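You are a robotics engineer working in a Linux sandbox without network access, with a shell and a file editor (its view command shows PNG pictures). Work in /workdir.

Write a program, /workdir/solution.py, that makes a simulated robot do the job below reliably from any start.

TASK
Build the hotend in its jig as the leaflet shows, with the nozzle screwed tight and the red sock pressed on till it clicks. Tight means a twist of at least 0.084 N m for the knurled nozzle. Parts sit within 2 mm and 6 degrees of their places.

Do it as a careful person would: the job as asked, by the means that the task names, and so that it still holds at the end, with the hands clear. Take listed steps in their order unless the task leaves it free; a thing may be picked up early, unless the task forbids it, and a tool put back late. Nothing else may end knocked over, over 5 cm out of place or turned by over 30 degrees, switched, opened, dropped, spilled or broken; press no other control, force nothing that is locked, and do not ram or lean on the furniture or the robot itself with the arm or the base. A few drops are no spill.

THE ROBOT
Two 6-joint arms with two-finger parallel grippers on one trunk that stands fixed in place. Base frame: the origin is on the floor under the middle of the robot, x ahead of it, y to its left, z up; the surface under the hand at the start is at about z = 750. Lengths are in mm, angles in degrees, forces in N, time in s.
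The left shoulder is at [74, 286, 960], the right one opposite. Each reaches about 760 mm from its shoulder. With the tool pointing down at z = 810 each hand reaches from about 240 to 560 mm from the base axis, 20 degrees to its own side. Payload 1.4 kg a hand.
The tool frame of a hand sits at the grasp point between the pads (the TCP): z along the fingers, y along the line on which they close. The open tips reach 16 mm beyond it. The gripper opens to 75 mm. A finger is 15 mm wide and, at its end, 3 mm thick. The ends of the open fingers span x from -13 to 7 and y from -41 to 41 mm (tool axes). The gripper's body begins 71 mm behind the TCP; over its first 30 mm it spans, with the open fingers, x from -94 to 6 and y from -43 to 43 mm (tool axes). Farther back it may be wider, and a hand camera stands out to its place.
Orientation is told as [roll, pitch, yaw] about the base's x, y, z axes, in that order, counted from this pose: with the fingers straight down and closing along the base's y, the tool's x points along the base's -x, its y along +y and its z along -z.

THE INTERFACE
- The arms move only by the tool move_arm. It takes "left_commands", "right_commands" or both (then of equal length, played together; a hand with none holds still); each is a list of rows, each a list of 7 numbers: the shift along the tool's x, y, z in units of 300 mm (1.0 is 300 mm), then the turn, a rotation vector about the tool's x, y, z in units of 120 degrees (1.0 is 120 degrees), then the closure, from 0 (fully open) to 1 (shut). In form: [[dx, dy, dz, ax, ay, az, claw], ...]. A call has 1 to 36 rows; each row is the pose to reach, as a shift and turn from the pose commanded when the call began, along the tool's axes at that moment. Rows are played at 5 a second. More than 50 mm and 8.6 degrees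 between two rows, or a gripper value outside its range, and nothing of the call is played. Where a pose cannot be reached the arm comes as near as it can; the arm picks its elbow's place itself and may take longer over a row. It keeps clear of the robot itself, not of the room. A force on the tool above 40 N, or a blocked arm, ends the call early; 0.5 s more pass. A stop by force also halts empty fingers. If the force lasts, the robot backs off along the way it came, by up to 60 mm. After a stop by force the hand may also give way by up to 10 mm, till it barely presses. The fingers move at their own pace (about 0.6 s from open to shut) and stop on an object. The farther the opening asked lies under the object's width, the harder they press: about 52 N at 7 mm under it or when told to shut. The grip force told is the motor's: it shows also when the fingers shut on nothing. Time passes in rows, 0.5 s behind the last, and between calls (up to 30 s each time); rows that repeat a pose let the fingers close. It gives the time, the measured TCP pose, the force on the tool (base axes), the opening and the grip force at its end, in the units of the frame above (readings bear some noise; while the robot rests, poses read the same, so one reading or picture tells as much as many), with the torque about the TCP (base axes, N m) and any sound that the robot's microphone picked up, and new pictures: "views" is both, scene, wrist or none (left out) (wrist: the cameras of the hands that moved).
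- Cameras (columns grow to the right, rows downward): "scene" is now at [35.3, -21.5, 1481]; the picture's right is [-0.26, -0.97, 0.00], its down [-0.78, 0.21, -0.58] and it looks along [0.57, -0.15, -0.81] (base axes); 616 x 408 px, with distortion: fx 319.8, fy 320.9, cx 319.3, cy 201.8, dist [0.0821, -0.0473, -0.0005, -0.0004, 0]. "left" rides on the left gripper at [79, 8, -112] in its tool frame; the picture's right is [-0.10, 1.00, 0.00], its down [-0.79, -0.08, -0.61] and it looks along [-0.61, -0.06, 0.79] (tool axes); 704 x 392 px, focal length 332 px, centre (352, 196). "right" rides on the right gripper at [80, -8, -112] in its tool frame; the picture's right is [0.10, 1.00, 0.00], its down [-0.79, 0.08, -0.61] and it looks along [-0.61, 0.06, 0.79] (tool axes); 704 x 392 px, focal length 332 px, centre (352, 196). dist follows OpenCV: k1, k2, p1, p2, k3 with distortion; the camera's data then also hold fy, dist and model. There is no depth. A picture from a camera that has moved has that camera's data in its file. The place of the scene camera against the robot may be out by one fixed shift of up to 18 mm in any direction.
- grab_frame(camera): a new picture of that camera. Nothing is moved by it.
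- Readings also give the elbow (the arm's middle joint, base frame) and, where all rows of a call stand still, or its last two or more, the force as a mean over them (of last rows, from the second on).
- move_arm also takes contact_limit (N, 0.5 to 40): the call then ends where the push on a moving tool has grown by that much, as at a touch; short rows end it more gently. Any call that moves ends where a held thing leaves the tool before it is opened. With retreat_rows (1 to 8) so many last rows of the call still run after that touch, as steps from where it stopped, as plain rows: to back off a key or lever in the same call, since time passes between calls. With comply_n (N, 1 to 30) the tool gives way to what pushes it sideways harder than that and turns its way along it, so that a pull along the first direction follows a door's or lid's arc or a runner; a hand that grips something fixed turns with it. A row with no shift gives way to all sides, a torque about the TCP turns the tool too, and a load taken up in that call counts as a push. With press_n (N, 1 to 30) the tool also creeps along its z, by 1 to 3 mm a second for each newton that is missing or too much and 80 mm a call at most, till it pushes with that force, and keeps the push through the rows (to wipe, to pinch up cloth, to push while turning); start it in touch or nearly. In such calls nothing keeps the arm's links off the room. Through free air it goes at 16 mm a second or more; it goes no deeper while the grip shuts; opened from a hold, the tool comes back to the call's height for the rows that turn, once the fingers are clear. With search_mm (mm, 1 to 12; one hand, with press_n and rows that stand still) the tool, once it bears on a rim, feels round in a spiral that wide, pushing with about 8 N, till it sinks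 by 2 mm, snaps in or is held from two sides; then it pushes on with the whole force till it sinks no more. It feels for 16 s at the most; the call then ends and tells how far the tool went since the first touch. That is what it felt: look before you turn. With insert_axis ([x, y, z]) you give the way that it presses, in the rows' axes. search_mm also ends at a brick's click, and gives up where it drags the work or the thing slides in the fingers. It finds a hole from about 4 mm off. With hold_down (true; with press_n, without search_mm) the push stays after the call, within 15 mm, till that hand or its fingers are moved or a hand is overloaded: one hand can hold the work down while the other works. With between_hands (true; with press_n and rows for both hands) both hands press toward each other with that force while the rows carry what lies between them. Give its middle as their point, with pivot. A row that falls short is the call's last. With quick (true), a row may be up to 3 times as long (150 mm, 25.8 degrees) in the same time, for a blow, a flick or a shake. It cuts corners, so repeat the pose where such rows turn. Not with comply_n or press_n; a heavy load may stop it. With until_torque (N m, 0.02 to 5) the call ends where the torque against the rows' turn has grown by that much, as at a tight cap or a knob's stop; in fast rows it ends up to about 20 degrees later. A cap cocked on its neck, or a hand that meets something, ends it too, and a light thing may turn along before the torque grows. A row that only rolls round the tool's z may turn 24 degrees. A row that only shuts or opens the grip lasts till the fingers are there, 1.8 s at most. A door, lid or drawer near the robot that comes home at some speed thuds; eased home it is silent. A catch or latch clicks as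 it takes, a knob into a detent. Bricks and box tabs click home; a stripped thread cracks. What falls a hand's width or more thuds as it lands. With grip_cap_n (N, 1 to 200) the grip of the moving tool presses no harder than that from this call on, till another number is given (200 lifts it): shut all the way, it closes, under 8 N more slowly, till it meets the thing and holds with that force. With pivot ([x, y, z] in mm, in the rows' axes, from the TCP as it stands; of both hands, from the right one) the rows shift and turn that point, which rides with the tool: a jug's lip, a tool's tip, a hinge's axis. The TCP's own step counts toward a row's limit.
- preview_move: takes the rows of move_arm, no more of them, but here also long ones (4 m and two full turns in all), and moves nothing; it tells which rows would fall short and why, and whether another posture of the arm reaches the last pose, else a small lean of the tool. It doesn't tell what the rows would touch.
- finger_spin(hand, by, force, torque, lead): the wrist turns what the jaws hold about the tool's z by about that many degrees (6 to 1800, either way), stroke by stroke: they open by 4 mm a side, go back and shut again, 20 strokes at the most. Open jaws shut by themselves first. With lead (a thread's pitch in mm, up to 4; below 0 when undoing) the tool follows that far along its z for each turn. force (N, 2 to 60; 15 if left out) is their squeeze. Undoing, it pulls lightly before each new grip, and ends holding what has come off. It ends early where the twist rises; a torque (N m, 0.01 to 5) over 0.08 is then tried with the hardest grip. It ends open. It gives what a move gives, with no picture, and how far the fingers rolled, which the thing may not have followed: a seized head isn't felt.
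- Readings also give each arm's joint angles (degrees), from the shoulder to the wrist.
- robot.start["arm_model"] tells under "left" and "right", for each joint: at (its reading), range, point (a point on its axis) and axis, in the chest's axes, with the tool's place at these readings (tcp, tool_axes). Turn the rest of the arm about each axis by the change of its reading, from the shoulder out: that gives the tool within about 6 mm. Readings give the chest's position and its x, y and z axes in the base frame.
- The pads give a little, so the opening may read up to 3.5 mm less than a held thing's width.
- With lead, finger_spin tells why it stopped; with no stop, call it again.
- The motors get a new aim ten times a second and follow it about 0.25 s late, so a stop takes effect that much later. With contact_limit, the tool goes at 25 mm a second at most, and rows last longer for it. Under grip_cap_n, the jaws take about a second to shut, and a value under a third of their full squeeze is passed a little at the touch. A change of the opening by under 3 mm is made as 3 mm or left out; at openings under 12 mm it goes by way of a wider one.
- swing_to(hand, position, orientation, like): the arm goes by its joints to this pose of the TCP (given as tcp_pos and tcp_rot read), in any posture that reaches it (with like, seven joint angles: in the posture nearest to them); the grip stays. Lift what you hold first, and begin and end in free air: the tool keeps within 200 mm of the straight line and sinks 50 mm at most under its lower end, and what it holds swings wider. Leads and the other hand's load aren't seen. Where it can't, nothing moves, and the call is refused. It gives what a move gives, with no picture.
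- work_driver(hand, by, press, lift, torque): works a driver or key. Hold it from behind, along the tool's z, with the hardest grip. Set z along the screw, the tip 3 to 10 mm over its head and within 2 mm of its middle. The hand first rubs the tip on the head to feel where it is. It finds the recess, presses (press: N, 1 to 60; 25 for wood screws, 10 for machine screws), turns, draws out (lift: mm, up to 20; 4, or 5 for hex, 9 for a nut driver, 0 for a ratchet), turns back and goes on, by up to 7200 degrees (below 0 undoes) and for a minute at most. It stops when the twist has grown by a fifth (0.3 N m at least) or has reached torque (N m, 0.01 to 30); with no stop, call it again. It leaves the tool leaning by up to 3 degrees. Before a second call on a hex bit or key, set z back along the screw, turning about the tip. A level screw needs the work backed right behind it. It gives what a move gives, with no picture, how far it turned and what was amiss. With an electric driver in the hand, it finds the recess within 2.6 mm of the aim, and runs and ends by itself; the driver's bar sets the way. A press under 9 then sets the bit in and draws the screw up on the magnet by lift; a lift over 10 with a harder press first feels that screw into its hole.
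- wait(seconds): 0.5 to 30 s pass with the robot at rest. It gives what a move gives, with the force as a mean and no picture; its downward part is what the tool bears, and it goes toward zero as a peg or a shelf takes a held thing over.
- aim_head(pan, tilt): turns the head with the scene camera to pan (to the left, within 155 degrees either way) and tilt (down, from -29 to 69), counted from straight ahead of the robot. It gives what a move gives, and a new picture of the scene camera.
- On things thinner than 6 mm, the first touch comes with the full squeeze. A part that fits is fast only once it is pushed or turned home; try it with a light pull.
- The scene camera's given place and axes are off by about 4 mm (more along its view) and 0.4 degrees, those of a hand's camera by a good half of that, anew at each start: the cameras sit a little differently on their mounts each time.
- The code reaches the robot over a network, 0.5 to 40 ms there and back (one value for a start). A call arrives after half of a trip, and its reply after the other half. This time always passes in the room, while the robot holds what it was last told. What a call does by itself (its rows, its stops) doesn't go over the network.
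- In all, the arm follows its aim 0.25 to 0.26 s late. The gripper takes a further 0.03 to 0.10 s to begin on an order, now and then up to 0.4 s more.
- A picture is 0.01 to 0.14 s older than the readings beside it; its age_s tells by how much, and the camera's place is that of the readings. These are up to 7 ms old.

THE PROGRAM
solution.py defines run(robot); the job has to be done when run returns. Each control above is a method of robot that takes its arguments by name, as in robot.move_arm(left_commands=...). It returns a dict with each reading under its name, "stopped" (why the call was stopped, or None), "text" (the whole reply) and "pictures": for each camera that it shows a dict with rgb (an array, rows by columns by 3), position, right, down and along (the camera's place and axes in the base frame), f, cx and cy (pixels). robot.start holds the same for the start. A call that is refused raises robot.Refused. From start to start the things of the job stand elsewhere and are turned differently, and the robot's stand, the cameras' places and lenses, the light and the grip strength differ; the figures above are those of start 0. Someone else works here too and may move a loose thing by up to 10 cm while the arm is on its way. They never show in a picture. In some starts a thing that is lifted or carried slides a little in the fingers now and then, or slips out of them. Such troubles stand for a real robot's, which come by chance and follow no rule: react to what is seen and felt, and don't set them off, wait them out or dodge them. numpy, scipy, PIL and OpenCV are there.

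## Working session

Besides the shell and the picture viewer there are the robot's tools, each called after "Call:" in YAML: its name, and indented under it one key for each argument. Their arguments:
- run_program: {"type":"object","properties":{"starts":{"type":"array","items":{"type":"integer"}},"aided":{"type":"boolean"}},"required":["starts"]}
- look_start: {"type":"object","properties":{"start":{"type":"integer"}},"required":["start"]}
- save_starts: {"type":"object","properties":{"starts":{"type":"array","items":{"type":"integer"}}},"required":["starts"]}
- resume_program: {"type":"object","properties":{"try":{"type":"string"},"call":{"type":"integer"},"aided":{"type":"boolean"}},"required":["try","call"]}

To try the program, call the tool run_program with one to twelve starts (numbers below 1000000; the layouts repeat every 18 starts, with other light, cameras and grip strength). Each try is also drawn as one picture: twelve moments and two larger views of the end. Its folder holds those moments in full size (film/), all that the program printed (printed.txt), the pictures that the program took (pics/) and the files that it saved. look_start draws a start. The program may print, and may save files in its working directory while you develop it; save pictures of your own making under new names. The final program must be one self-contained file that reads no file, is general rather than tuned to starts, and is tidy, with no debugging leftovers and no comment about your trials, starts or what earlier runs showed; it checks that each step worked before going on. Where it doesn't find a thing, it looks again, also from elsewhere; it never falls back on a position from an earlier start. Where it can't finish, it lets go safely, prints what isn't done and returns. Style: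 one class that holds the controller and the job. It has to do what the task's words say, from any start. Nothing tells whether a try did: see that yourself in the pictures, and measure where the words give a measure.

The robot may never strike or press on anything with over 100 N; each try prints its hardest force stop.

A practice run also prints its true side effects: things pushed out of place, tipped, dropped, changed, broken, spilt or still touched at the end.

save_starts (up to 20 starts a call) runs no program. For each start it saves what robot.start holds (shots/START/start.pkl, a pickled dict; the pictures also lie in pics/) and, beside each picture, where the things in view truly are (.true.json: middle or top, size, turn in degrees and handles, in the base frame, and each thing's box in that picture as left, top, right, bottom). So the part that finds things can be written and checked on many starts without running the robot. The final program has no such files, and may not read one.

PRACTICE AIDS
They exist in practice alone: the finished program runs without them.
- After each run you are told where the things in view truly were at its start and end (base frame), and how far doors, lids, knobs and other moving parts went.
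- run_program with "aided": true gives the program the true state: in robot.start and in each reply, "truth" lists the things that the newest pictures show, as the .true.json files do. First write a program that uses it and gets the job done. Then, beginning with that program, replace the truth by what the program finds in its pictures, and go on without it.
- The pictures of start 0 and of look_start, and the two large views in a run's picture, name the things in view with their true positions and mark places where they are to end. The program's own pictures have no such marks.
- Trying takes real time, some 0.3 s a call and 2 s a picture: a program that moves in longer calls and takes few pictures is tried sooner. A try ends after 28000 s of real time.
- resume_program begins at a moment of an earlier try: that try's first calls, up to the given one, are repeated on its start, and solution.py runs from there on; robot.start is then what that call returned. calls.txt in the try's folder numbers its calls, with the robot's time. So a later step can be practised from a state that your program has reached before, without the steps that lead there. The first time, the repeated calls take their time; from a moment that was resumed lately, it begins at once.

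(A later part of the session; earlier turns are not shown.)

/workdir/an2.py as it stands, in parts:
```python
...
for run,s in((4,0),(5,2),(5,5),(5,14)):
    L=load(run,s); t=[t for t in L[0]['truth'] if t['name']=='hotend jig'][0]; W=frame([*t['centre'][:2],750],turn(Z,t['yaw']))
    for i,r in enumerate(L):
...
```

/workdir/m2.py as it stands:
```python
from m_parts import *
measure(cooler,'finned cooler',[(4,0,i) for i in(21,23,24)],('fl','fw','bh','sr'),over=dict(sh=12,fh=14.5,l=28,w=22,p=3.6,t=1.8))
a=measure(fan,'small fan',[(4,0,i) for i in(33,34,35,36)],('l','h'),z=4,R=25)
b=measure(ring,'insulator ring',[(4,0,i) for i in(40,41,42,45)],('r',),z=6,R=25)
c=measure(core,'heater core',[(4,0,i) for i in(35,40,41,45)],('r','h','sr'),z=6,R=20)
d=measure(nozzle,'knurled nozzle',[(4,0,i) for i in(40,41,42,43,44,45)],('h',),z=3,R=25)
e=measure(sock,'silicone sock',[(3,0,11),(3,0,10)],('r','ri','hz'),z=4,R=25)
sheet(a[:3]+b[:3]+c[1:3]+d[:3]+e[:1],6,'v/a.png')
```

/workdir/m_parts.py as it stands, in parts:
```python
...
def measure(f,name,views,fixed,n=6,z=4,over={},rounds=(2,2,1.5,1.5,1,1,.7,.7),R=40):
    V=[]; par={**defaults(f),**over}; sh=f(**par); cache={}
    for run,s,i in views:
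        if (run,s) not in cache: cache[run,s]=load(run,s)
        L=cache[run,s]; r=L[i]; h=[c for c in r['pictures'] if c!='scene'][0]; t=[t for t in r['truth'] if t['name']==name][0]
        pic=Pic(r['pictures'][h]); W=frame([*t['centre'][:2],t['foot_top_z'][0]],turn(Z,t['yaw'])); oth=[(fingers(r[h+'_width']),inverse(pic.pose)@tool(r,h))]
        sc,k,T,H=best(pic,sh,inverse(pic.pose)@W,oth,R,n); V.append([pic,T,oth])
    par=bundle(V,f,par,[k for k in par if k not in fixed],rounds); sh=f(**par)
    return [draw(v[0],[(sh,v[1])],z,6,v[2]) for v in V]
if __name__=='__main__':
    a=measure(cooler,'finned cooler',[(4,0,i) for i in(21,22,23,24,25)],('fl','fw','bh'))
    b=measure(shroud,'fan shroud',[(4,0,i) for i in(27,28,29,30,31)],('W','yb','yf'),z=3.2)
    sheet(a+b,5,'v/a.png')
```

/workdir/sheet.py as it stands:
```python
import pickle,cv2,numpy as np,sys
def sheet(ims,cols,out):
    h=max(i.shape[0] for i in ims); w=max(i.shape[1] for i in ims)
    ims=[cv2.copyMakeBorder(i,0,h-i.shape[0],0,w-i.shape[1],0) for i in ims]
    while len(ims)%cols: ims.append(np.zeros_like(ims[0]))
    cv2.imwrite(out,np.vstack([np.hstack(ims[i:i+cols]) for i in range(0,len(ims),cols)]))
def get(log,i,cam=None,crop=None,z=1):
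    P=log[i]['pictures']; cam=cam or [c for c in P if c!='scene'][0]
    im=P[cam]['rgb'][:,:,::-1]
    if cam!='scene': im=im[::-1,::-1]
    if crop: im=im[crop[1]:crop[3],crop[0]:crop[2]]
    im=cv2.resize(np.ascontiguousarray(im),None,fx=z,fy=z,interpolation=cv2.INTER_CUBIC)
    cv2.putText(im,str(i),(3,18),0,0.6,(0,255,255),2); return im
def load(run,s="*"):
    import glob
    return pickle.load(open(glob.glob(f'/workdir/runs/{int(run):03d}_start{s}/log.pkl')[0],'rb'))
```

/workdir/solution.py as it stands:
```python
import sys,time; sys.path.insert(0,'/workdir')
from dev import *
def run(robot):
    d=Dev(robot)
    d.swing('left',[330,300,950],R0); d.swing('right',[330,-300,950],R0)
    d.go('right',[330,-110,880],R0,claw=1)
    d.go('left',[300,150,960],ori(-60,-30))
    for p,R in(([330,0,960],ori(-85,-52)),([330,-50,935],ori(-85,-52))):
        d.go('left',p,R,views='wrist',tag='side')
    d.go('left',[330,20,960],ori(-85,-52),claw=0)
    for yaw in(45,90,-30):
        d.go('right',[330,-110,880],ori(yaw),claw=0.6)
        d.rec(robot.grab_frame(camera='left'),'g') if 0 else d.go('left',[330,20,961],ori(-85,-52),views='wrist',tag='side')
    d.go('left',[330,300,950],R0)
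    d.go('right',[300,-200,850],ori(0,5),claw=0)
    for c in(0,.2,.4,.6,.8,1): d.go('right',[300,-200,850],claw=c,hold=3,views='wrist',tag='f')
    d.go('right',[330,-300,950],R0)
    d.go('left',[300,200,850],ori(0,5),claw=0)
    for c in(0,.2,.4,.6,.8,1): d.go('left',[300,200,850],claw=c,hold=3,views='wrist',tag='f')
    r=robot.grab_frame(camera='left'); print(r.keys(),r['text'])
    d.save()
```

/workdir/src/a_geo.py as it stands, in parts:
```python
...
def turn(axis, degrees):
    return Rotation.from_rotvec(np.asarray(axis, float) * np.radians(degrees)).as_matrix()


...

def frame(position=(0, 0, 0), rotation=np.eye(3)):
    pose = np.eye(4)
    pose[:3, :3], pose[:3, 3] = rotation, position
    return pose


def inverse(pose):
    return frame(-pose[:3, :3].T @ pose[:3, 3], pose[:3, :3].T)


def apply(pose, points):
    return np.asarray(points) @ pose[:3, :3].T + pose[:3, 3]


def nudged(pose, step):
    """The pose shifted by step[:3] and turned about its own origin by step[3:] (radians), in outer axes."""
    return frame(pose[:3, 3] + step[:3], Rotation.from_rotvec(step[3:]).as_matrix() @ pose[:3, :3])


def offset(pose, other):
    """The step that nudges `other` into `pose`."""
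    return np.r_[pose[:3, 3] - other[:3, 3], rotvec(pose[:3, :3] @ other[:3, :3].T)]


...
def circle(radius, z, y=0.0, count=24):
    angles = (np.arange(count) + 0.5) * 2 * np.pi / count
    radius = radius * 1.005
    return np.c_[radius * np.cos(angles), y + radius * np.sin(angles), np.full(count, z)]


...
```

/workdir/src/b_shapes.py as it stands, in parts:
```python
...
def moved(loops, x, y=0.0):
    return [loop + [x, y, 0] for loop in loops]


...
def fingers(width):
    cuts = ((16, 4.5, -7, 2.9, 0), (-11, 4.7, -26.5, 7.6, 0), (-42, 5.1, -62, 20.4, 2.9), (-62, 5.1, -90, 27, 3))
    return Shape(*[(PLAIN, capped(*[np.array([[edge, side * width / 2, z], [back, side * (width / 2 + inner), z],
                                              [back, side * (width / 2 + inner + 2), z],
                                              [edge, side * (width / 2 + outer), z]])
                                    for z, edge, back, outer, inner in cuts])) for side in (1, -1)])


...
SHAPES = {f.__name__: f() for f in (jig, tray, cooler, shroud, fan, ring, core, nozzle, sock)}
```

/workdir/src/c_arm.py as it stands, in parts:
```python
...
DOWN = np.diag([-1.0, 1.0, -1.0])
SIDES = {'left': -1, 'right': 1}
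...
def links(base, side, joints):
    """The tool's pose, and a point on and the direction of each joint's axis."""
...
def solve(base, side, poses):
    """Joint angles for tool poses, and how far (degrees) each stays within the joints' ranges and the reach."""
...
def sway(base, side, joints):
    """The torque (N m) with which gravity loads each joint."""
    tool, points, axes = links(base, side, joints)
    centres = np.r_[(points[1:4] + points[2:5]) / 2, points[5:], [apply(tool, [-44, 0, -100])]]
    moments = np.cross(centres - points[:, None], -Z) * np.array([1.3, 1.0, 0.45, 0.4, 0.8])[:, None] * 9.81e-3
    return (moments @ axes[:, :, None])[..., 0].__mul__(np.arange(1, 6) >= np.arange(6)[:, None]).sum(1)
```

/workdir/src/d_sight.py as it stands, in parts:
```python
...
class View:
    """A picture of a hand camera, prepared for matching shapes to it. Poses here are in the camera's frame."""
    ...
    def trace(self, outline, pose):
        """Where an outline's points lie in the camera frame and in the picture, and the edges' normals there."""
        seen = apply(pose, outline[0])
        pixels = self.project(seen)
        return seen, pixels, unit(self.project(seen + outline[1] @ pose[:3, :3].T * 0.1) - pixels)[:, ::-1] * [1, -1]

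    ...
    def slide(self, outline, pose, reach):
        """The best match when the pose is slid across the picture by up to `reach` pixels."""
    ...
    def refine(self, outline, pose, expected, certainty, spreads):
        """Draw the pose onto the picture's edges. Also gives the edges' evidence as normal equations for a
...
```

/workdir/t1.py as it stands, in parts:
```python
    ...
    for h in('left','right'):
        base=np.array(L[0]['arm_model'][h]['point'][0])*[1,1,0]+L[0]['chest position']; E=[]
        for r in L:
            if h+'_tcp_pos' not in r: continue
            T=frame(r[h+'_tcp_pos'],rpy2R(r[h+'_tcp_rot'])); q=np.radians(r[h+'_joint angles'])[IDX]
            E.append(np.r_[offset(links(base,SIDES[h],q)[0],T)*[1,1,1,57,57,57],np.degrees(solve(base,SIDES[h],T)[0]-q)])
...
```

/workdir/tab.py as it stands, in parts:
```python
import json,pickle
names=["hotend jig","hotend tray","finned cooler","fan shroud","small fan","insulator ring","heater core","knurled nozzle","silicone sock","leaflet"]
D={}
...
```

```bash
cd /workdir && cat > src/e_belief.py <<'EOF'
from c_arm import *
from d_sight import *
from scipy.linalg import block_diag

DEGREE = np.pi / 180


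def spread(x, y, z, roll, pitch, yaw, axes=np.eye(3)):
    """Covariance of a pose, from standard deviations (mm, degrees) along and about the given axes."""
    root = block_diag(axes, axes * DEGREE) * [x, y, z, roll, pitch, yaw]
    return root @ root.T


class Belief:
    """A Kalman filter over the arms' errors and the poses of things. A thing's pose is held against its
    parent: the room (None), a hand or another thing."""

    def __init__(self, bases):
        self.bases, self.values, self.parents = bases, {}, {}
        self.covariance = np.zeros((0, 0))
        self.joints = {}
        for hand in bases:
            self.put((hand, 'offset'), np.zeros(6), np.diag(np.radians([0.7, 1.2, 1.2, 2, 2, 2]) ** 2))
            self.put((hand, 'sag'), np.zeros(6), np.diag(np.radians([0, 0.15, 0.15, 0.6, 1, 0]) ** 2))

    def slot(self, key):
        return 6 * list(self.values).index(key) + np.arange(6)

    def put(self, key, value, covariance, parent=None):
        if key not in self.values:
            self.covariance = np.pad(self.covariance, (0, 6))
        self.values[key], self.parents[key] = value, parent
        self.covariance[self.slot(key)] = self.covariance[:, self.slot(key)] = 0
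        self.loosen(key, covariance)

    def loosen(self, key, covariance):
        self.covariance[np.ix_(self.slot(key), self.slot(key))] += covariance

    def arm_read(self, hand, joints):
        """Note new joint readings. The play in the joints is forgotten as far as they have moved."""
        key, full = (hand, 'play'), np.radians([0.05, 0.08, 0.08, 0.2, 0.2, 0.2]) ** 2
        if key not in self.values:
            self.put(key, np.zeros(6), np.diag(full))
        else:
            keep = np.exp(-np.abs(joints - self.joints[hand]) / (3 * DEGREE))
            self.values[key] = self.values[key] * keep
            self.covariance[self.slot(key)] *= keep[:, None]
            self.covariance[:, self.slot(key)] *= keep
            self.loosen(key, np.diag(full * (1 - keep ** 2)))
        self.joints[hand] = joints

    def joint_error(self, hand, joints, values=None):
        values = values or self.values
        load = sway(self.bases[hand], SIDES[hand], joints)
        return values[hand, 'offset'] + values[hand, 'play'] + values[hand, 'sag'] * load

    def pose(self, key, values=None):
        """Where a hand's tool, a camera or a thing truly is."""
        values = values or self.values
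        if key is None:
            return np.eye(4)
        if key in self.bases:
            joints = self.joints[key]
            return links(self.bases[key], SIDES[key], joints + self.joint_error(key, joints, values))[0]
        return self.pose(self.parents[key], values) @ values[key]

    def chain(self, key):
        if key in self.bases:
            return [(key, 'offset'), (key, 'sag'), (key, 'play')]
        return [] if key is None else [key] + self.chain(self.parents[key])

    def relative(self, key, base):
        """A pose against another, its Jacobian and its covariance."""
        def pose(values):
            return inverse(self.pose(base, values)) @ self.pose(key, values)

        here, jacobian = pose(self.values), np.zeros((6, len(self.covariance)))
        for entry in set(self.chain(key)) ^ set(self.chain(base)):
            for column, step in zip(self.slot(entry), np.eye(6) * 1e-4):
                jacobian[:, column] = offset(pose({**self.values, entry: self.stepped(entry, step)}), here) / 1e-4
        return here, jacobian, jacobian @ self.covariance @ jacobian.T

    def stepped(self, key, step):
        value = self.values[key]
        return nudged(value, step) if value.ndim == 2 else value + step

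    def learn(self, key, base, measured, evidence):
        """Take in a measurement of one pose against another, with its information matrix."""
        first, total = dict(self.values), np.zeros(len(self.covariance))
        for _ in range(2):
            here, jacobian, covariance = self.relative(key, base)
            gain = self.covariance @ jacobian.T @ np.linalg.solve(np.eye(6) + evidence @ covariance, evidence)
            total = gain @ (offset(measured, here) + jacobian @ total)
            self.values = first
            self.values = {entry: self.stepped(entry, total[self.slot(entry)]) for entry in first}
        self.covariance = self.covariance - gain @ jacobian @ self.covariance
        self.covariance = (self.covariance + self.covariance.T) / 2


def match(view, shape, expected, covariance, others, tries=24):
    """The best fit of a shape near its expected pose: (score, pose, information, share in sight)."""
    outline = view.outline(shape, expected, others)
    if len(outline[0]) < 20 or outline[3] < 0.25:
        return 0.0, expected, np.zeros((6, 6)), outline[3]
    centre = apply(expected, shape.corners.mean(0))
    sideways = np.linalg.svd(centre[None])[2][1:]
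    lever = np.c_[sideways, np.cross(centre - expected[:3, 3], sideways)]
    lateral = lever @ covariance @ lever.T
    reach = 3 * np.sqrt(np.linalg.eigvalsh(lateral)[-1]) * view.focal / centre[2] + 2
    rest = covariance - covariance @ lever.T @ np.linalg.solve(lateral + np.eye(2) * 1e-3, lever @ covariance)
    sizes, axes = np.linalg.eigh(rest)
    steps = np.random.default_rng(0).normal(size=(tries, 6)) * np.sqrt(np.abs(sizes)) @ axes.T * 1.3
    guesses = []
    for step in [np.zeros(6), *steps]:
        pose = nudged(expected, step)
        score, shift = view.slide(outline, pose, reach)
        guesses.append((score, frame(rotation=shift) @ pose))
    certainty, fits = np.linalg.inv(covariance + spread(*[0.05] * 6)), []
    for _, pose in sorted(guesses, key=lambda guess: -guess[0])[:4]:
        pose, _, _, met = view.refine(outline, pose, expected, certainty, (2, 1.5, 1, 1))
        away = offset(pose, expected)
        fits.append((met - 0.003 * away @ certainty @ away, pose))
    pose = max(fits, key=lambda fit: fit[0])[1]
    outline = view.outline(shape, pose, others)
    if len(outline[0]) < 20:
        return 0.0, expected, np.zeros((6, 6)), outline[3]
    pose, evidence, pull, met = view.refine(outline, pose, expected, certainty, (1, 0.8, 0.7, 0.7))
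    evidence = evidence + np.linalg.inv(spread(*[100] * 6))
    measured = nudged(pose, np.linalg.solve(evidence, pull))
    ray = np.linalg.svd(centre[None])[2].T
    floor = spread(0.1 * centre[2] ** 2 / view.focal / np.ptp(shape.corners, axis=0).max() + 0.001 * centre[2], 0.1, 0.1, 0.15, 0.3, 0.3, ray)
    return met, measured, np.linalg.inv(np.linalg.inv(evidence) + floor), outline[3]
EOF
cat > dv.py <<'EOF'
"dev helpers"
import sys; sys.path.insert(0,'/workdir/src')
from e_belief import *; from sheet import load,sheet,get
import pickle,time
np.set_printoptions(precision=2,suppress=True,linewidth=200)
NAMES={'hotend jig':'jig','hotend tray':'tray','finned cooler':'cooler','fan shroud':'shroud','small fan':'fan','insulator ring':'ring','heater core':'core','knurled nozzle':'nozzle','silicone sock':'sock'}
def toolpose(r,h): return frame(r[h+'_tcp_pos'],Rotation.from_euler('xyz',r[h+'_tcp_rot'],degrees=True).as_matrix()@DOWN)
def campose(p): return frame(p['position'],Rotation.from_matrix(np.array([p['right'],p['down'],p['along']]).T).as_matrix())
def d6(v): return np.r_[v[:3],np.degrees(v[3:])]
def draw(view,items,z=3,pad=12,others=(),gamma=0.8,text=''):
    U=[view.trace(view.outline(sh,T,[o for o in items if o[0] is not sh]+list(others),500),T)[1] for sh,T in items]
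    A=np.concatenate(U)
    if not len(A): A=np.array([[300,150],[400,250]])
    lo=np.maximum(A.min(0)-pad,0).astype(int); hi=(A.max(0)+pad).astype(int)
    if z>20: z=min(6,z/(hi-lo).max())
    im=cv2.resize((255*(view.rgb[lo[1]:hi[1],lo[0]:hi[0],::-1]/255.)**gamma).astype(np.uint8),None,fx=z,fy=z,interpolation=cv2.INTER_CUBIC)
    for u,c in zip(U,[(0,255,255),(255,0,255),(0,255,0),(255,255,0),(0,128,255)]*3):
        for p in (u-lo+0.5)*z-0.5: cv2.circle(im,(int(p[0]*8),int(p[1]*8)),5,c,-1,cv2.LINE_AA,3)
    im=np.ascontiguousarray(im[::-1,::-1]); cv2.putText(im,text,(2,12),0,0.45,(0,0,255),1,cv2.LINE_AA)
    return im
EOF
cat > t2.py <<'EOF'
from dv import *
def process(run,s,show=None,verbose=True,names=('jig','tray')):
    L=load(run,s); st=L[0]
    B=Belief({h:np.array(st['arm_model'][h]['point'][0])*[1,1,0]+st['chest position'] for h in SIDES}); white={}; out=[]
    for h in SIDES:
        B.put((h,'camera'),inverse(toolpose(st,h))@campose(st['pictures'][h]),spread(2,2,2,.25,.25,.25),h)
        white[h]=np.median(st['pictures'][h]['rgb'][20:120].reshape(-1,3),0)
    truth={}
    for r in L:
        for t in r.get('truth',[]): truth.setdefault(NAMES.get(t['name']),t)
    for n in names:
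        t=truth[n]; B.put(n,frame([*t['centre'][:2],t['foot_top_z'][0]],turn(Z,t['yaw'])),spread(3,3,.2,.1,.1,2) if n in('jig','tray') else spread(2,2,.5,1.5,1.5,2))
    for i,r in enumerate(L):
        for h in SIDES:
            if h+'_tcp_pos' in r: B.arm_read(h,solve(B.bases[h],SIDES[h],toolpose(r,h))[0])
        for h,p in r.get('pictures',{}).items():
            if h=='scene' or (run==4 and 0<i<14): continue
            t0=time.time(); v=View(p,white[h]); cam=(h,'camera'); F=fingers(r[h+'_width']); line=f'{i} {h[0]}'
            for n in (h,)+tuple(names):
                T,_,C=B.relative(n,cam); oth=[] if n==h else [(F,B.relative(h,cam)[0])]+[(SHAPES[m],inverse(B.pose(cam))@B.pose(m)) for m in names if m!=n]
                sh=F if n==h else SHAPES[n]
                sc,M,H,share=match(v,sh,T,C,oth)
                if not sc: continue
                e=offset(M,T); chi=e@np.linalg.solve(np.linalg.inv(H)+C,e)
                if sc>0.3 and chi<60: B.learn(n,cam,M,H)
                W=B.pose(cam)[:3,:3]; line+=f' | {n} sc {sc:.2f} sh {share:.1f} chi {chi:.0f}'+(f' {d6(np.r_[W@e[:3],W@e[3:]]).round(1)}' if n=='jig' else '')
                out.append((n,i,v,B.relative(n,cam)[0],oth,sc,chi,share,r[h+'_width']))
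            if verbose: print(line,'%.1fs'%(time.time()-t0))
    for k,v in B.values.items():
        if k[1] in('offset','sag'): print(k,np.degrees(v))
        elif k[1]=='camera': print(k,d6(offset(v,inverse(toolpose(st,k[0]))@campose(st['pictures'][k[0]]))))
    return out
if __name__=='__main__':
    out=process(5,2)
    sheet([draw(o[2],[(SHAPES[o[0]],o[3])],330,5,o[4],text=str(o[1])) for o in out if o[0]=='jig'][::3][:6]+[draw(o[2],[(SHAPES[o[0]],o[3])],330,5,o[4],text=str(o[1])) for o in out if o[0]=='tray'][:3],3,'v/a.png')
EOF
export OPENBLAS_NUM_THREADS=1; python3 t2.py
```

```text
0 r | right sc 0.36 sh 0.8 chi 4 | jig sc 0.74 sh 1.0 chi 3 [-3.3  5.1 -7.6  0.3  1.2  4. ] | tray sc 0.55 sh 0.9 chi 4 1.5s
0 l | left sc 0.33 sh 0.8 chi 1 | tray sc 0.49 sh 0.8 chi 1 1.2s
88 r | right sc 0.42 sh 0.8 chi 2 | jig sc 0.65 sh 1.0 chi 4 [ 3.4  0.7  3.5 -0.2 -0.2  0.3] | tray sc 0.41 sh 0.5 chi 2 0.7s
89 r | right sc 0.39 sh 0.8 chi 2 | jig sc 0.61 sh 1.0 chi 5 [-3.3  3.1 -1.1 -0.   1.   0. ] | tray sc 0.54 sh 1.0 chi 1 0.7s
90 r | right sc 0.40 sh 0.8 chi 1 | jig sc 0.56 sh 0.9 chi 5 [-0.2 -2.4  1.8 -0.1  0.  -0.1] 0.5s
91 r | right sc 0.39 sh 0.8 chi 1 | jig sc 0.57 sh 1.0 chi 0 [-0.1  0.9 -0.   0.3  0.   0. ] | tray sc 0.53 sh 1.0 chi 1 0.7s
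92 r | right sc 0.23 sh 0.7 chi 0 | jig sc 0.55 sh 0.9 chi 4 [-0.7  2.3 -0.   0.2 -0.1  0.4] | tray sc 0.52 sh 0.3 chi 0 0.6s
93 r | right sc 0.37 sh 0.8 chi 1 | jig sc 0.65 sh 1.0 chi 1 [ 0.5 -1.3 -0.  -0.3 -0.2  0.1] 0.5s
94 r | right sc 0.39 sh 0.8 chi 0 | jig sc 0.65 sh 1.0 chi 1 [ 1.1  0.2  0.4 -0.1  0.   0.2] | tray sc 0.47 sh 0.6 chi 1 0.7s
95 r | right sc 0.33 sh 0.8 chi 1 | jig sc 0.59 sh 0.9 chi 3 [-0.9  1.2  1.   0.5 -0.1  0.1] | tray sc 0.54 sh 0.8 chi 1 0.7s
96 r | right sc 0.35 sh 0.8 chi 0 | jig sc 0.63 sh 0.9 chi 0 [ 0.1  0.1 -0.2  0.   0.2  0.1] | tray sc 0.49 sh 0.6 chi 0 0.7s
97 r | right sc 0.36 sh 0.8 chi 1 | jig sc 0.60 sh 0.9 chi 2 [-0.8 -0.9 -1.6 -0.2  0.1 -0. ] | tray sc 0.52 sh 0.3 chi 0 0.7s
98 r | right sc 0.34 sh 0.8 chi 0 | jig sc 0.65 sh 1.0 chi 1 [ 0.6 -0.1  0.7  0.  -0.2  0. ] | tray sc 0.53 sh 0.3 chi 3 0.7s
99 r | right sc 0.39 sh 0.8 chi 0 | jig sc 0.60 sh 1.0 chi 1 [-0.2  0.6  0.   0.4 -0.1  0.1] | tray sc 0.54 sh 1.0 chi 1 0.8s
100 r | right sc 0.33 sh 0.8 chi 0 | jig sc 0.59 sh 0.9 chi 4 [ 1.1 -1.7  1.1  0.1 -0.1  0.2] 0.5s
101 r | right sc 0.20 sh 0.7 chi 0 | jig sc 0.61 sh 0.9 chi 5 [ 0.  -2.   0.3 -0.3 -0.4 -0.1] 0.5s
102 r | right sc 0.36 sh 0.8 chi 0 | jig sc 0.57 sh 1.0 chi 4 [-2.   1.5 -0.1  0.   0.5  0.2] | tray sc 0.37 sh 0.7 chi 0 0.7s
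103 r | right sc 0.32 sh 0.8 chi 0 | jig sc 0.59 sh 1.0 chi 2 [ 1.6  1.2 -0.6  0.3 -0.2  0.1] | tray sc 0.50 sh 0.9 chi 3 0.7s
104 r | right sc 0.37 sh 0.8 chi 0 | jig sc 0.61 sh 1.0 chi 1 [-0.1 -1.3  0.2  0.1  0.1  0.1] 0.6s
105 r | right sc 0.35 sh 0.8 chi 1 | jig sc 0.59 sh 0.9 chi 1 [ 0.5  0.  -0.   0.2 -0.3  0. ] | tray sc 0.37 sh 0.5 chi 1 0.7s
106 r | right sc 0.35 sh 0.8 chi 0 | jig sc 0.60 sh 1.0 chi 2 [ 1.4  1.4 -0.9  0.3 -0.3  0. ] | tray sc 0.52 sh 0.9 chi 2 0.8s
107 r | right sc 0.33 sh 0.8 chi 0 | jig sc 0.60 sh 1.0 chi 4 [-0.8  0.9  0.4  0.6  0.2  0.2] | tray sc 0.41 sh 0.4 chi 0 0.7s
108 r | right sc 0.36 sh 0.8 chi 0 | jig sc 0.67 sh 0.9 chi 1 [ 0.4  0.3  0.7  0.3 -0.3  0.1] | tray sc 0.55 sh 0.5 chi 1 0.7s
109 r | right sc 0.35 sh 0.8 chi 0 | jig sc 0.66 sh 0.9 chi 2 [ 0.4  1.3 -0.6  0.4 -0.1  0.2] | tray sc 0.45 sh 0.3 chi 0 0.7s
110 r | right sc 0.36 sh 0.8 chi 0 | jig sc 0.57 sh 1.0 chi 2 [-0.1 -1.5  0.5 -0.   0.1  0.1] 0.6s
111 r | right sc 0.36 sh 0.8 chi 0 | jig sc 0.61 sh 1.0 chi 1 [-0.1 -0.  -1.3 -0.  -0.1 -0.1] | tray sc 0.51 sh 0.5 chi 2 0.7s
112 r | right sc 0.39 sh 0.8 chi 1 | jig sc 0.60 sh 0.9 chi 2 [-0.2  1.6  0.1  0.3 -0.2  0.2] | tray sc 0.49 sh 0.3 chi 1 0.7s
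113 r | right sc 0.19 sh 0.7 chi 0 | jig sc 0.63 sh 0.9 chi 4 [ 0.1  2.   0.3  0.5 -0.1  0.1] | tray sc 0.32 sh 0.3 chi 1 0.7s
115 l | left sc 0.33 sh 0.8 chi 0 | jig sc 0.40 sh 1.0 chi 4 [ 4.9  4.  -3.8  0.6  0.7  0. ] | tray sc 0.39 sh 1.0 chi 10 0.9s
116 l | left sc 0.17 sh 0.8 chi 1 | tray sc 0.53 sh 0.5 chi 4 0.5s
117 l | left sc 0.28 sh 0.8 chi 0 | tray sc 0.45 sh 0.7 chi 3 0.5s
118 l | left sc 0.29 sh 0.8 chi 0 | jig sc 0.53 sh 0.5 chi 1 [-2.5  2.1  0.7 -0.3  0.7 -0.8] | tray sc 0.36 sh 1.0 chi 3 0.7s
119 l | left sc 0.34 sh 0.8 chi 1 | tray sc 0.49 sh 0.5 chi 1 0.6s
120 l | left sc 0.26 sh 0.8 chi 0 | tray sc 0.38 sh 0.9 chi 3 0.6s
121 l | left sc 0.18 sh 0.8 chi 0 | tray sc 0.38 sh 0.7 chi 2 0.5s
122 l | left sc 0.31 sh 0.8 chi 0 | jig sc 0.41 sh 1.0 chi 1 [-1.7 -6.4 -3.1 -0.1  0.2  0.5] | tray sc 0.42 sh 1.0 chi 4 0.7s
123 l | left sc 0.19 sh 0.8 chi 0 | jig sc 0.35 sh 1.0 chi 3 [ 0.8  2.  -2.1  0.4  0.2  0. ] | tray sc 0.32 sh 0.9 chi 1 0.7s
124 l | left sc 0.33 sh 0.8 chi 1 | tray sc 0.41 sh 0.5 chi 1 0.7s
125 l | left sc 0.27 sh 0.8 chi 1 | jig sc 0.52 sh 0.3 chi 1 [-0.7  0.6  1.4 -0.7  0.1  0.1] | tray sc 0.36 sh 1.0 chi 2 1.1s
126 l | left sc 0.31 sh 0.8 chi 1 | tray sc 0.43 sh 0.6 chi 3 0.9s
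127 l | left sc 0.20 sh 0.8 chi 0 | jig sc 0.41 sh 1.0 chi 1 [ 0.3 -3.4 -1.8 -0.6  0.2 -0. ] | tray sc 0.36 sh 0.8 chi 0 1.0s
128 l | left sc 0.35 sh 0.8 chi 0 | tray sc 0.40 sh 0.9 chi 2 0.8s
129 l | left sc 0.30 sh 0.8 chi 0 | jig sc 0.26 sh 1.0 chi 4 [ 0.   4.8 -2.2  0.9  0.1 -0. ] | tray sc 0.45 sh 0.7 chi 1 0.9s
130 l | left sc 0.31 sh 0.8 chi 1 | tray sc 0.40 sh 0.8 chi 1 0.9s
('left', 'offset') [ 0.25 -1.25  0.65 -2.69 -0.82 -0.11]
('left', 'sag') [ 0.    0.05  0.05 -0.02  0.57  0.  ]
('right', 'offset') [-0.71 -0.76 -0.09 -1.54 -0.14  3.08]
('right', 'sag') [ 0.    0.07 -0.03  0.99  1.04  0.  ]
('left', 'camera') [-0.82 -1.    0.07  0.18  0.04 -0.27]
('right', 'camera') [-0.43  0.97  3.44  0.03  0.1   0.11]
```

View /workdir/v/a.png

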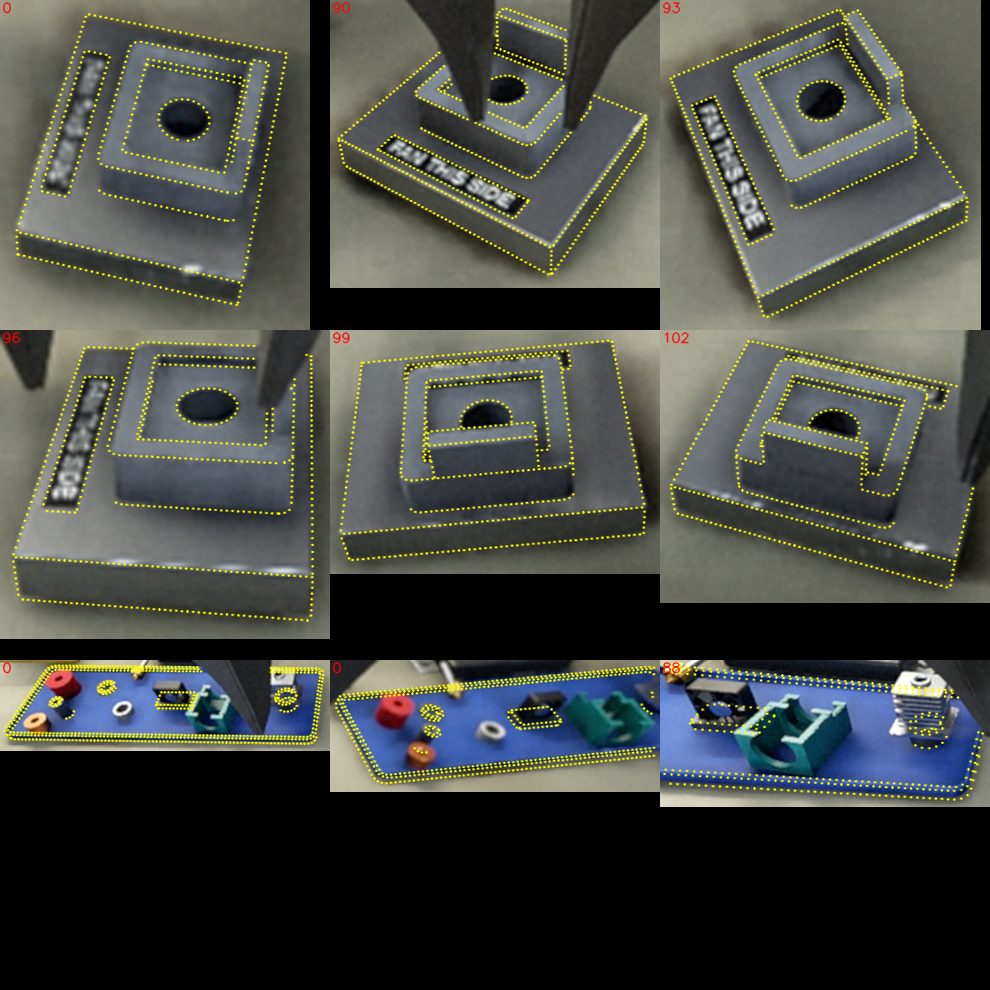

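```bash
cd /workdir && cat > t3.py <<'EOF'
from dv import *; import t2,os
def skew(v): return -np.cross(np.eye(3),v).T*-1 if 0 else np.cross(np.eye(3),v)
if not os.path.exists('sights.pkl'):
    D={}
    for s in(2,5,14):
        L=load(5,s); st=L[0]; base=np.array(st['arm_model']['right']['point'][0])*[1,1,0]+st['chest position']; rows=[]
        t=[t for t in st['truth'] if t['name']=='hotend jig'][0]; W=frame([*t['centre'][:2],750],turn(Z,t['yaw']))
        for n,i,v,T,oth,sc,chi,share,w in t2.process(5,s,verbose=False,names=('jig',)):
            if n!='jig' or 'right' not in L[i]['pictures'] or i==0: continue
            sc,M,H,_=match(v,SHAPES['jig'],T,spread(1,1,1,.5,.5,.5),oth); r=L[i]
            q=solve(base,1,toolpose(r,'right'))[0]; qc=solve(base,1,frame(*r['cmd']['right']))[0]; qp=solve(base,1,toolpose(L[i-1],'right'))[0]
            rows.append(dict(q=q,qc=qc,qp=qp,M=M,H=H,W=W,base=base,mount=inverse(toolpose(r,'right'))@campose(r['pictures']['right'])))
        D[s]=rows
    pickle.dump(D,open('sights.pkl','wb'))
D=pickle.load(open('sights.pkl','rb'))
from scipy.optimize import least_squares
SIG=dict(off=[1.5]*6,cam=[2]*3+[.25]*3,jig=[.4,.4,.3,.1,.1,.4],tau=[.01,.2,.2,1,2,.01],dir=[.4]*6,sgn=[.01]*3+[.5]*3,gain=[1]*6,base=[2,2,2,.5,.5,.01],both=[.5]*6,tilt=[.3]*6)
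def res(x,rows,names,raw=False):
    P={n:np.zeros(6) for n in SIG}; P.update({n:x[6*k:6*k+6]*SIG[n] for k,n in enumerate(names)}); out=[]; k=np.r_[1,1,1,[DEGREE]*3]
    for d in rows:
        q=d['q']; tau=sway(d['base'],1,q); dr=np.clip((q-d['qp'])/DEGREE/0.5,-1,1)
        dq=P['off']+P['tau']*tau+P['dir']*dr+P['sgn']*np.tanh(tau/.03)+P['gain']*(q-np.radians([0,50,60,60,90,0]))+P['both']*np.where(np.abs(tau)>.08,np.sign(tau),dr)
        T=links(d['base'],1,q+dq*DEGREE)[0]; Bf=frame(d['base']); T=nudged(Bf,P['base']*k)@inverse(Bf)@T
        C=T@nudged(d['mount'],P['cam']*k); e=offset(d['M'],inverse(C)@nudged(d['W'],P['jig']*k))
        if raw: out.append(d6(np.r_[C[:3,:3]@e[:3],C[:3,:3]@e[3:]]))
        else: out.append(np.linalg.cholesky(np.linalg.inv(np.linalg.inv(d['H'])+spread(.4,.4,.4,.1,.1,.1))).T@e)
    return np.array(out) if raw else np.r_[np.concatenate(out),x]
for names in(['tau'],['tau','dir'],['tau','sgn'],['tau','gain'],['tau','base'],['tau','dir','sgn','gain']):
    names=['off','cam','jig']+names; print(names)
    for s,rows in D.items():
        r=least_squares(res,np.zeros(6*len(names)),args=(rows,names),max_nfev=5)
        print('  ',s,'%.0f'%(2*r.cost),res(r.x,rows,names,True).std(0),*[f'{n}{r.x[6*k:6*k+6]*SIG[n]}' for k,n in enumerate(names) if k>3 or len(names)==4 and k==3])
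EOF
export OPENBLAS_NUM_THREADS=1; python3 t3.py | grep -v "^('"
```

```text
['off', 'cam', 'jig', 'tau']
   2 144 [0.49 0.69 0.74 0.24 0.27 0.17] tau[ 0.    0.18 -0.06  0.54  1.18  0.  ]
   5 131 [0.47 0.7  0.42 0.27 0.2  0.17] tau[-0.   -0.04 -0.17  1.34 -1.26  0.  ]
   14 154 [0.57 0.84 0.61 0.22 0.27 0.2 ] tau[ 0.    0.02 -0.19  1.19  0.55  0.  ]
['off', 'cam', 'jig', 'tau', 'dir']
   2 118 [0.44 0.53 0.71 0.24 0.26 0.14] dir[-0.07 -0.03  0.03  0.01  0.02  0.02]
   5 89 [0.44 0.5  0.37 0.27 0.2  0.15] dir[-0.14 -0.02  0.02  0.   -0.03 -0.09]
   14 96 [0.51 0.56 0.61 0.22 0.26 0.17] dir[-0.15  0.    0.02 -0.03 -0.07 -0.06]
['off', 'cam', 'jig', 'tau', 'sgn']
   2 142 [0.5  0.71 0.72 0.24 0.27 0.17] sgn[ 0.   -0.    0.    0.01  0.08  0.  ]
   5 123 [0.44 0.69 0.43 0.27 0.2  0.17] sgn[-0.    0.   -0.    0.07 -0.05  0.  ]
   14 146 [0.58 0.82 0.61 0.22 0.26 0.2 ] sgn[-0.   -0.    0.    0.08  0.02  0.  ]
['off', 'cam', 'jig', 'tau', 'gain']
   2 134 [0.48 0.68 0.69 0.23 0.26 0.2 ] gain[ 0.43  1.15  0.17  0.23 -0.02  0.14]
   5 116 [0.44 0.66 0.43 0.27 0.18 0.17] gain[-0.51 -0.67  0.62  0.47  0.06 -0.02]
   14 145 [0.57 0.8  0.61 0.22 0.29 0.2 ] gain[-0.5   0.03  0.32  0.17 -0.35 -0.04]
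['off', 'cam', 'jig', 'tau', 'base']
   2 117 [0.48 0.71 0.61 0.23 0.24 0.17] base[-3.76 -1.02 -1.34 -0.49 -0.36 -0.  ]
   5 110 [0.44 0.65 0.41 0.26 0.18 0.16] base[ 3.71  1.34 -0.12 -0.26 -0.65 -0.  ]
   14 135 [0.55 0.8  0.59 0.23 0.26 0.2 ] base[ 1.37  2.4  -0.83 -0.24 -0.67  0.  ]
['off', 'cam', 'jig', 'tau', 'dir', 'sgn', 'gain']
   2 96 [0.48 0.48 0.6  0.22 0.25 0.2 ] dir[-0.12 -0.03  0.03  0.02 -0.02 -0.06] sgn[-0.   -0.    0.    0.01  0.12 -0.  ] gain[0.83 1.32 0.19 0.36 0.2  0.17]
   5 76 [0.36 0.49 0.41 0.27 0.17 0.16] dir[-0.12 -0.02  0.01  0.   -0.01 -0.1 ] sgn[ 0.    0.   -0.    0.09  0.02  0.  ] gain[-0.19 -0.5   0.72  0.96  0.15  0.01]
   14 85 [0.47 0.52 0.55 0.22 0.27 0.17] dir[-0.15  0.    0.02 -0.02 -0.08 -0.05] sgn[ 0.   -0.   -0.    0.07  0.12  0.  ] gain[-0.07  0.35  0.63  0.7   0.01 -0.02]
```

```bash
cd /workdir && cat > t4.py <<'EOF'
from dv import *
for s in(2,5,14):
    L=load(5,s); st=L[0]
    for h in('right','left'):
        base=np.array(st['arm_model'][h]['point'][0])*[1,1,0]+st['chest position']; A=[]
        for p,r in zip(L[1:],L[2:]):
            q=solve(base,SIDES[h],toolpose(r,h))[0]; qc=solve(base,SIDES[h],frame(*r['cmd'][h]))[0]; qp=solve(base,SIDES[h],toolpose(p,h))[0]
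            A.append(np.r_[np.degrees(qc-q),np.degrees(q-qp),sway(base,SIDES[h],q),r['tag']=='fine'])
        A=np.array(A); 
        for nm,sel in(('fine',A[:,18]>0),('big',A[:,18]==0)):
            o=[]
            for j in range(6):
                a=A[sel&(np.abs(A[:,6+j])>0.2)&(np.abs(A[:,j])<2.5)]; u=a[a[:,6+j]>0,j]; d=a[a[:,6+j]<0,j]
                if len(u)>2 and len(d)>2: o.append(f'J{j+1} +{u.mean():.2f}({u.std():.2f}) {d.mean():.2f}({d.std():.2f})')
            if o: print(s,h[0],nm,*o,sep=' | ')
EOF
python3 t4.py; sed -n 1,40p runs/005_start2/solution.py; tail -5 runs/005_start2/calls.txt | cut -c1-300
```

```text
2 | r | fine | J1 +0.29(0.07) -0.26(0.04) | J2 +0.62(0.07) -0.97(0.11) | J3 +0.53(0.18) -0.51(0.22) | J4 +0.22(0.08) -0.49(0.14) | J6 +0.22(0.07) -0.56(0.04)
2 | r | big | J1 +0.31(0.14) -0.17(0.15) | J2 +0.52(0.46) -0.31(0.51) | J3 +0.22(0.40) -0.52(0.39) | J4 +0.37(0.22) -0.02(0.39) | J5 +0.33(0.33) -0.32(0.09) | J6 +0.49(0.18) -0.41(0.14)
2 | l | big | J1 +0.12(0.20) -0.20(0.06) | J2 +0.76(0.25) -0.38(0.66) | J3 +0.44(0.52) -0.69(0.33) | J4 +0.34(0.20) -0.29(0.43) | J5 +0.40(0.14) -0.45(0.19) | J6 +0.40(0.19) -0.30(0.10)
5 | r | fine | J1 +0.31(0.07) -0.15(0.10) | J2 +0.60(0.14) -0.96(0.11) | J3 +0.55(0.27) -0.54(0.16) | J4 +0.33(0.24) -0.28(0.17) | J6 +0.49(0.10) -0.32(0.13)
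5 | r | big | J1 +0.33(0.17) -0.18(0.18) | J2 +0.39(0.42) -0.40(0.58) | J3 +0.19(0.58) -0.36(0.33) | J4 +0.31(0.22) -0.06(0.45) | J5 +0.36(0.29) -0.43(0.17) | J6 +0.52(0.19) -0.44(0.16)
5 | l | big | J1 +0.11(0.17) -0.21(0.10) | J2 +0.66(0.41) -0.47(0.57) | J3 +0.09(0.46) -0.68(0.71) | J4 +0.46(0.44) -0.01(0.37) | J5 +0.20(0.17) -0.15(0.15) | J6 +0.23(0.24) -0.41(0.04)
14 | r | fine | J1 +0.26(0.07) -0.33(0.05) | J2 +0.62(0.09) -0.91(0.05) | J3 +0.52(0.09) -0.55(0.15) | J4 +0.34(0.09) -0.55(0.07) | J6 +0.37(0.08) -0.30(0.08)
14 | r | big | J1 +0.31(0.07) -0.31(0.12) | J2 +0.47(0.52) -0.26(0.55) | J3 +0.12(0.50) -0.57(0.39) | J4 +0.52(0.18) -0.00(0.50) | J5 +0.34(0.24) -0.46(0.17) | J6 +0.41(0.14) -0.43(0.10)
14 | l | big | J1 +0.25(0.19) -0.28(0.05) | J2 +0.64(0.23) -0.53(0.50) | J3 +0.35(0.45) -0.59(0.28) | J4 +0.29(0.28) -0.28(0.44) | J5 +0.26(0.21) -0.30(0.18) | J6 +0.43(0.15) -0.34(0.16)
import sys,time; sys.path.insert(0,'/workdir')
from dev import *
def run(robot):
    d=Dev(robot); rng=np.random.default_rng(1); t0=time.time()
    for h,y in(('left',300),('right',-300)):
        r=robot.swing_to(hand=h,position=[330,y,950],orientation=[0,0,0]); d.cmd[h]=(np.array([330.,y,950]),R0); d.rec(r,'swing'); d.show(h)
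    J=np.array(d.truth['hotend jig']['centre']); T=np.array(d.truth['hotend tray']['centre'])
    h='right'
    d.go(h,J+[-30,0,90],ori(15,-5),hold=2)
    p0,Rr=d.cmd[h]
    for ax in range(3):
        for k in list(range(1,8))+list(range(6,-8,-1))+list(range(-6,1)):
            d.go(h,p0+np.eye(3)[ax]*k*2,hold=1,tag='fine')
    print('real',time.time()-t0)
    for h,C,n in(('right',J,26),('left',T+[0,60,0],16)):
        base=np.array([60,-300 if h=='right' else 300])
        k=0
        while k<n:
            az=np.degrees(np.arctan2(C[1]-base[1],C[0]-base[0]))
            R=ori(az+rng.uniform(-95,95),rng.uniform(-45,10),rng.uniform(-10,10))
            look=R@np.array([-0.5,0,0.866]); cam=C+rng.uniform(-25,25,3)*[1,1,0]-look*rng.uniform(190,300)
            p=cam-R@np.array([80,0,-112])
            if p[2]<855 or cam[2]<870 or (p+R@[-94,0,-71])[0]>C[0]+70 or not d.reach(h,p,R): continue
            d.go(h,p,R,views='wrist',hold=2,tag='cal',claw=float(rng.choice([0,0,0.3,0.6,0.8,1]))); k+=1
        d.go(h,[330,base[1],950],R0)
    print('real',time.time()-t0)
    d.save()
127 215.7 s move_arm
128 218.9 s move_arm
129 223.2 s move_arm
130 225.0 s move_arm
131 228.2 s move_arm
```

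```bash
cd /workdir
ls runs/005_start2/pics | head -8; python3 -c "
from sheet import *
L=load(4); print(L[14]['text']); print(L[14]['truth'][0])"; head -12 runs/004_start0/printed.txt | cut -c1-600
```

```text
000_left.json
000_left.png
000_right.json
000_right.png
000_scene.json
000_scene.png
102_right.json
102_right.png
time: 24.6
left_tcp_pos: [298.8, 300.8, 998.5]
left_tcp_rot: [0.4, 0.1, 0.3]
left_force: [-1.9, -0.5, -1.7]
left_torque: [0.05, -0.06, 0.08]
left_width: 75.0
left_finger_force: 0.1
left_joint angles: [0.1, 2.5, 0.0, 97.8, 79.8, 90.4, 0.4]
left_elbow: [91.9, 300.1, 1224.0]
right_tcp_pos: [510.0, -348.9, 827.4]
right_tcp_rot: [0.5, 0.5, 0.5]
right_force: [-8.2, 0.6, 0.0]
right_torque: [0.04, 0.06, 0.03]
right_width: 75.0
right_finger_force: 0.0
right_joint angles: [-5.8, 59.7, 0.0, 50.0, 70.8, 89.5, -6.3]
right_elbow: [307.1, -325.1, 1092.9]
right joints allow a turn about the tool's z of: [120.0, -110.0]
chest position: [-0.1, 0.0, 959.8]
chest axes: [[1.0, 0.0, 0.0], [0.0, 1.0, 0.0], [0.0, 0.0, 1.0]]
head pan, tilt: [-14.8, 54.2]
{'name': 'hotend jig', 'centre': [517.0, -348.0, 772.0], 'size': [90.0, 70.0, 45.0], 'yaw': -83.0, 'tilt': 0, 'foot_top_z': [750.0, 795.0]}
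#1 t=2.6  left p=[298.2 300.3 997.7] rpy=[0.5, 0.3, 0.2] e=[-1.8  0.3 -2.3] er=[0.5 0.3 0.2] F=[-1.4, -1.7, -1.8] w=75.0 g=0.0 stop=None
every row is in reach
right hand would fall short: row 1 (row 1: joint 4 at its end (1 is at the shoulder); short by 81.0 mm and 0.0 degrees; no clear posture reaches the last pose from here; it does with the tool turned by [0.0, -15.0, 0.0] degrees about the base axes)
#2 t=5.1  right p=[ 479.8 -200.9 1028.1] rpy=[1.2, -60.4, -1.1] e=[-0.2 -0.9  8.1] er=[ 0.6 -0.4 -0.1] F=[-0.2, -0.8, 2.2] w=75.0 g=0.1 stop=None
#3 t=7.3  right p=[ 666.  -163.7 1076.8] rpy=[0.8, -56.7, -0.7] e=[-4.   1.3  6.8] er=[ 0.4 -1.7 -0. ] F=[-7.1, -0.9, -2.7] w=75.0 g=0.1 stop=None right hand out of reach, approached as far as the arm can: row 7 (row 7: the arm is stretched; short by 6.0 mm and 0.0 degrees)
#4 t=8.8  right p=[ 668.1 -268.2 1055.7] rpy=[-0.7, -52.5, 0.3] e=[ -1.9  -3.2 -14.3] er=[-0.4  2.5 -0.3] F=[6.2, 0.4, 2.5] w=75.0 g=0.0 stop=None
#5 t=10.3  right p=[ 668.  -368.1 1072.4] rpy=[-0.9, -54.8, 0.5] e=[-2.  -3.1  2.4] er=[-0.5  0.2 -0.2] F=[-7.3, 0.9, -2.7] w=75.0 g=0.0 stop=None
#6 t=11.2  right p=[ 668.  -409.5 1066.1] rpy=[-0.9, -54.2, 0.4] e=[-2.  55.5 -3.9] er=[-0.5  0.8 -0.3] F=[-6.5, 1.4, -1.9] w=75.0 g=0.1 stop=None right hand out of reach, approached as far as the arm can: row 2 (row 2: the arm is stretched; short by 9.0 mm and 0.0 degrees)
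#7 t=12.8  right p=[ 630.5 -463.8  975. ] rpy=[0.5, -53.4, -0.3] e=[  0.5   1.2 -10. ] er=[0.3 1.6 0.1] F=[11.0, -3.4, 4.0] w=75.0 g=0.1 stop=None
#8 t=14.3  right p=[ 627.6 -364.7  973.1] rpy=[0.4, -53.1, 0.4] e=[ -2.4   0.3 -11.9] er=[0.2 1.9 0.7] F=[6.2, -1.7, 1.5] w=75.0 g=0.0 stop=None
#9 t=15.8  right p=[ 626.6 -264.7  974.5] rpy=[0.0, -53.2, 0.8] e=[ -3.4   0.3 -10.5] er=[-0.   1.8  0.8] F=[3.9, 0.0, 1.2] w=75.0 g=0.1 stop=None
#10 t=17.3  right p=[ 625.4 -165.   984.4] rpy=[0.4, -54.7, 0.5] e=[-4.6  0.  -0.6] er=[0.2 0.3 0.8] F=[-6.3, -2.6, -2.0] w=75.0 g=0.2 stop=None
```

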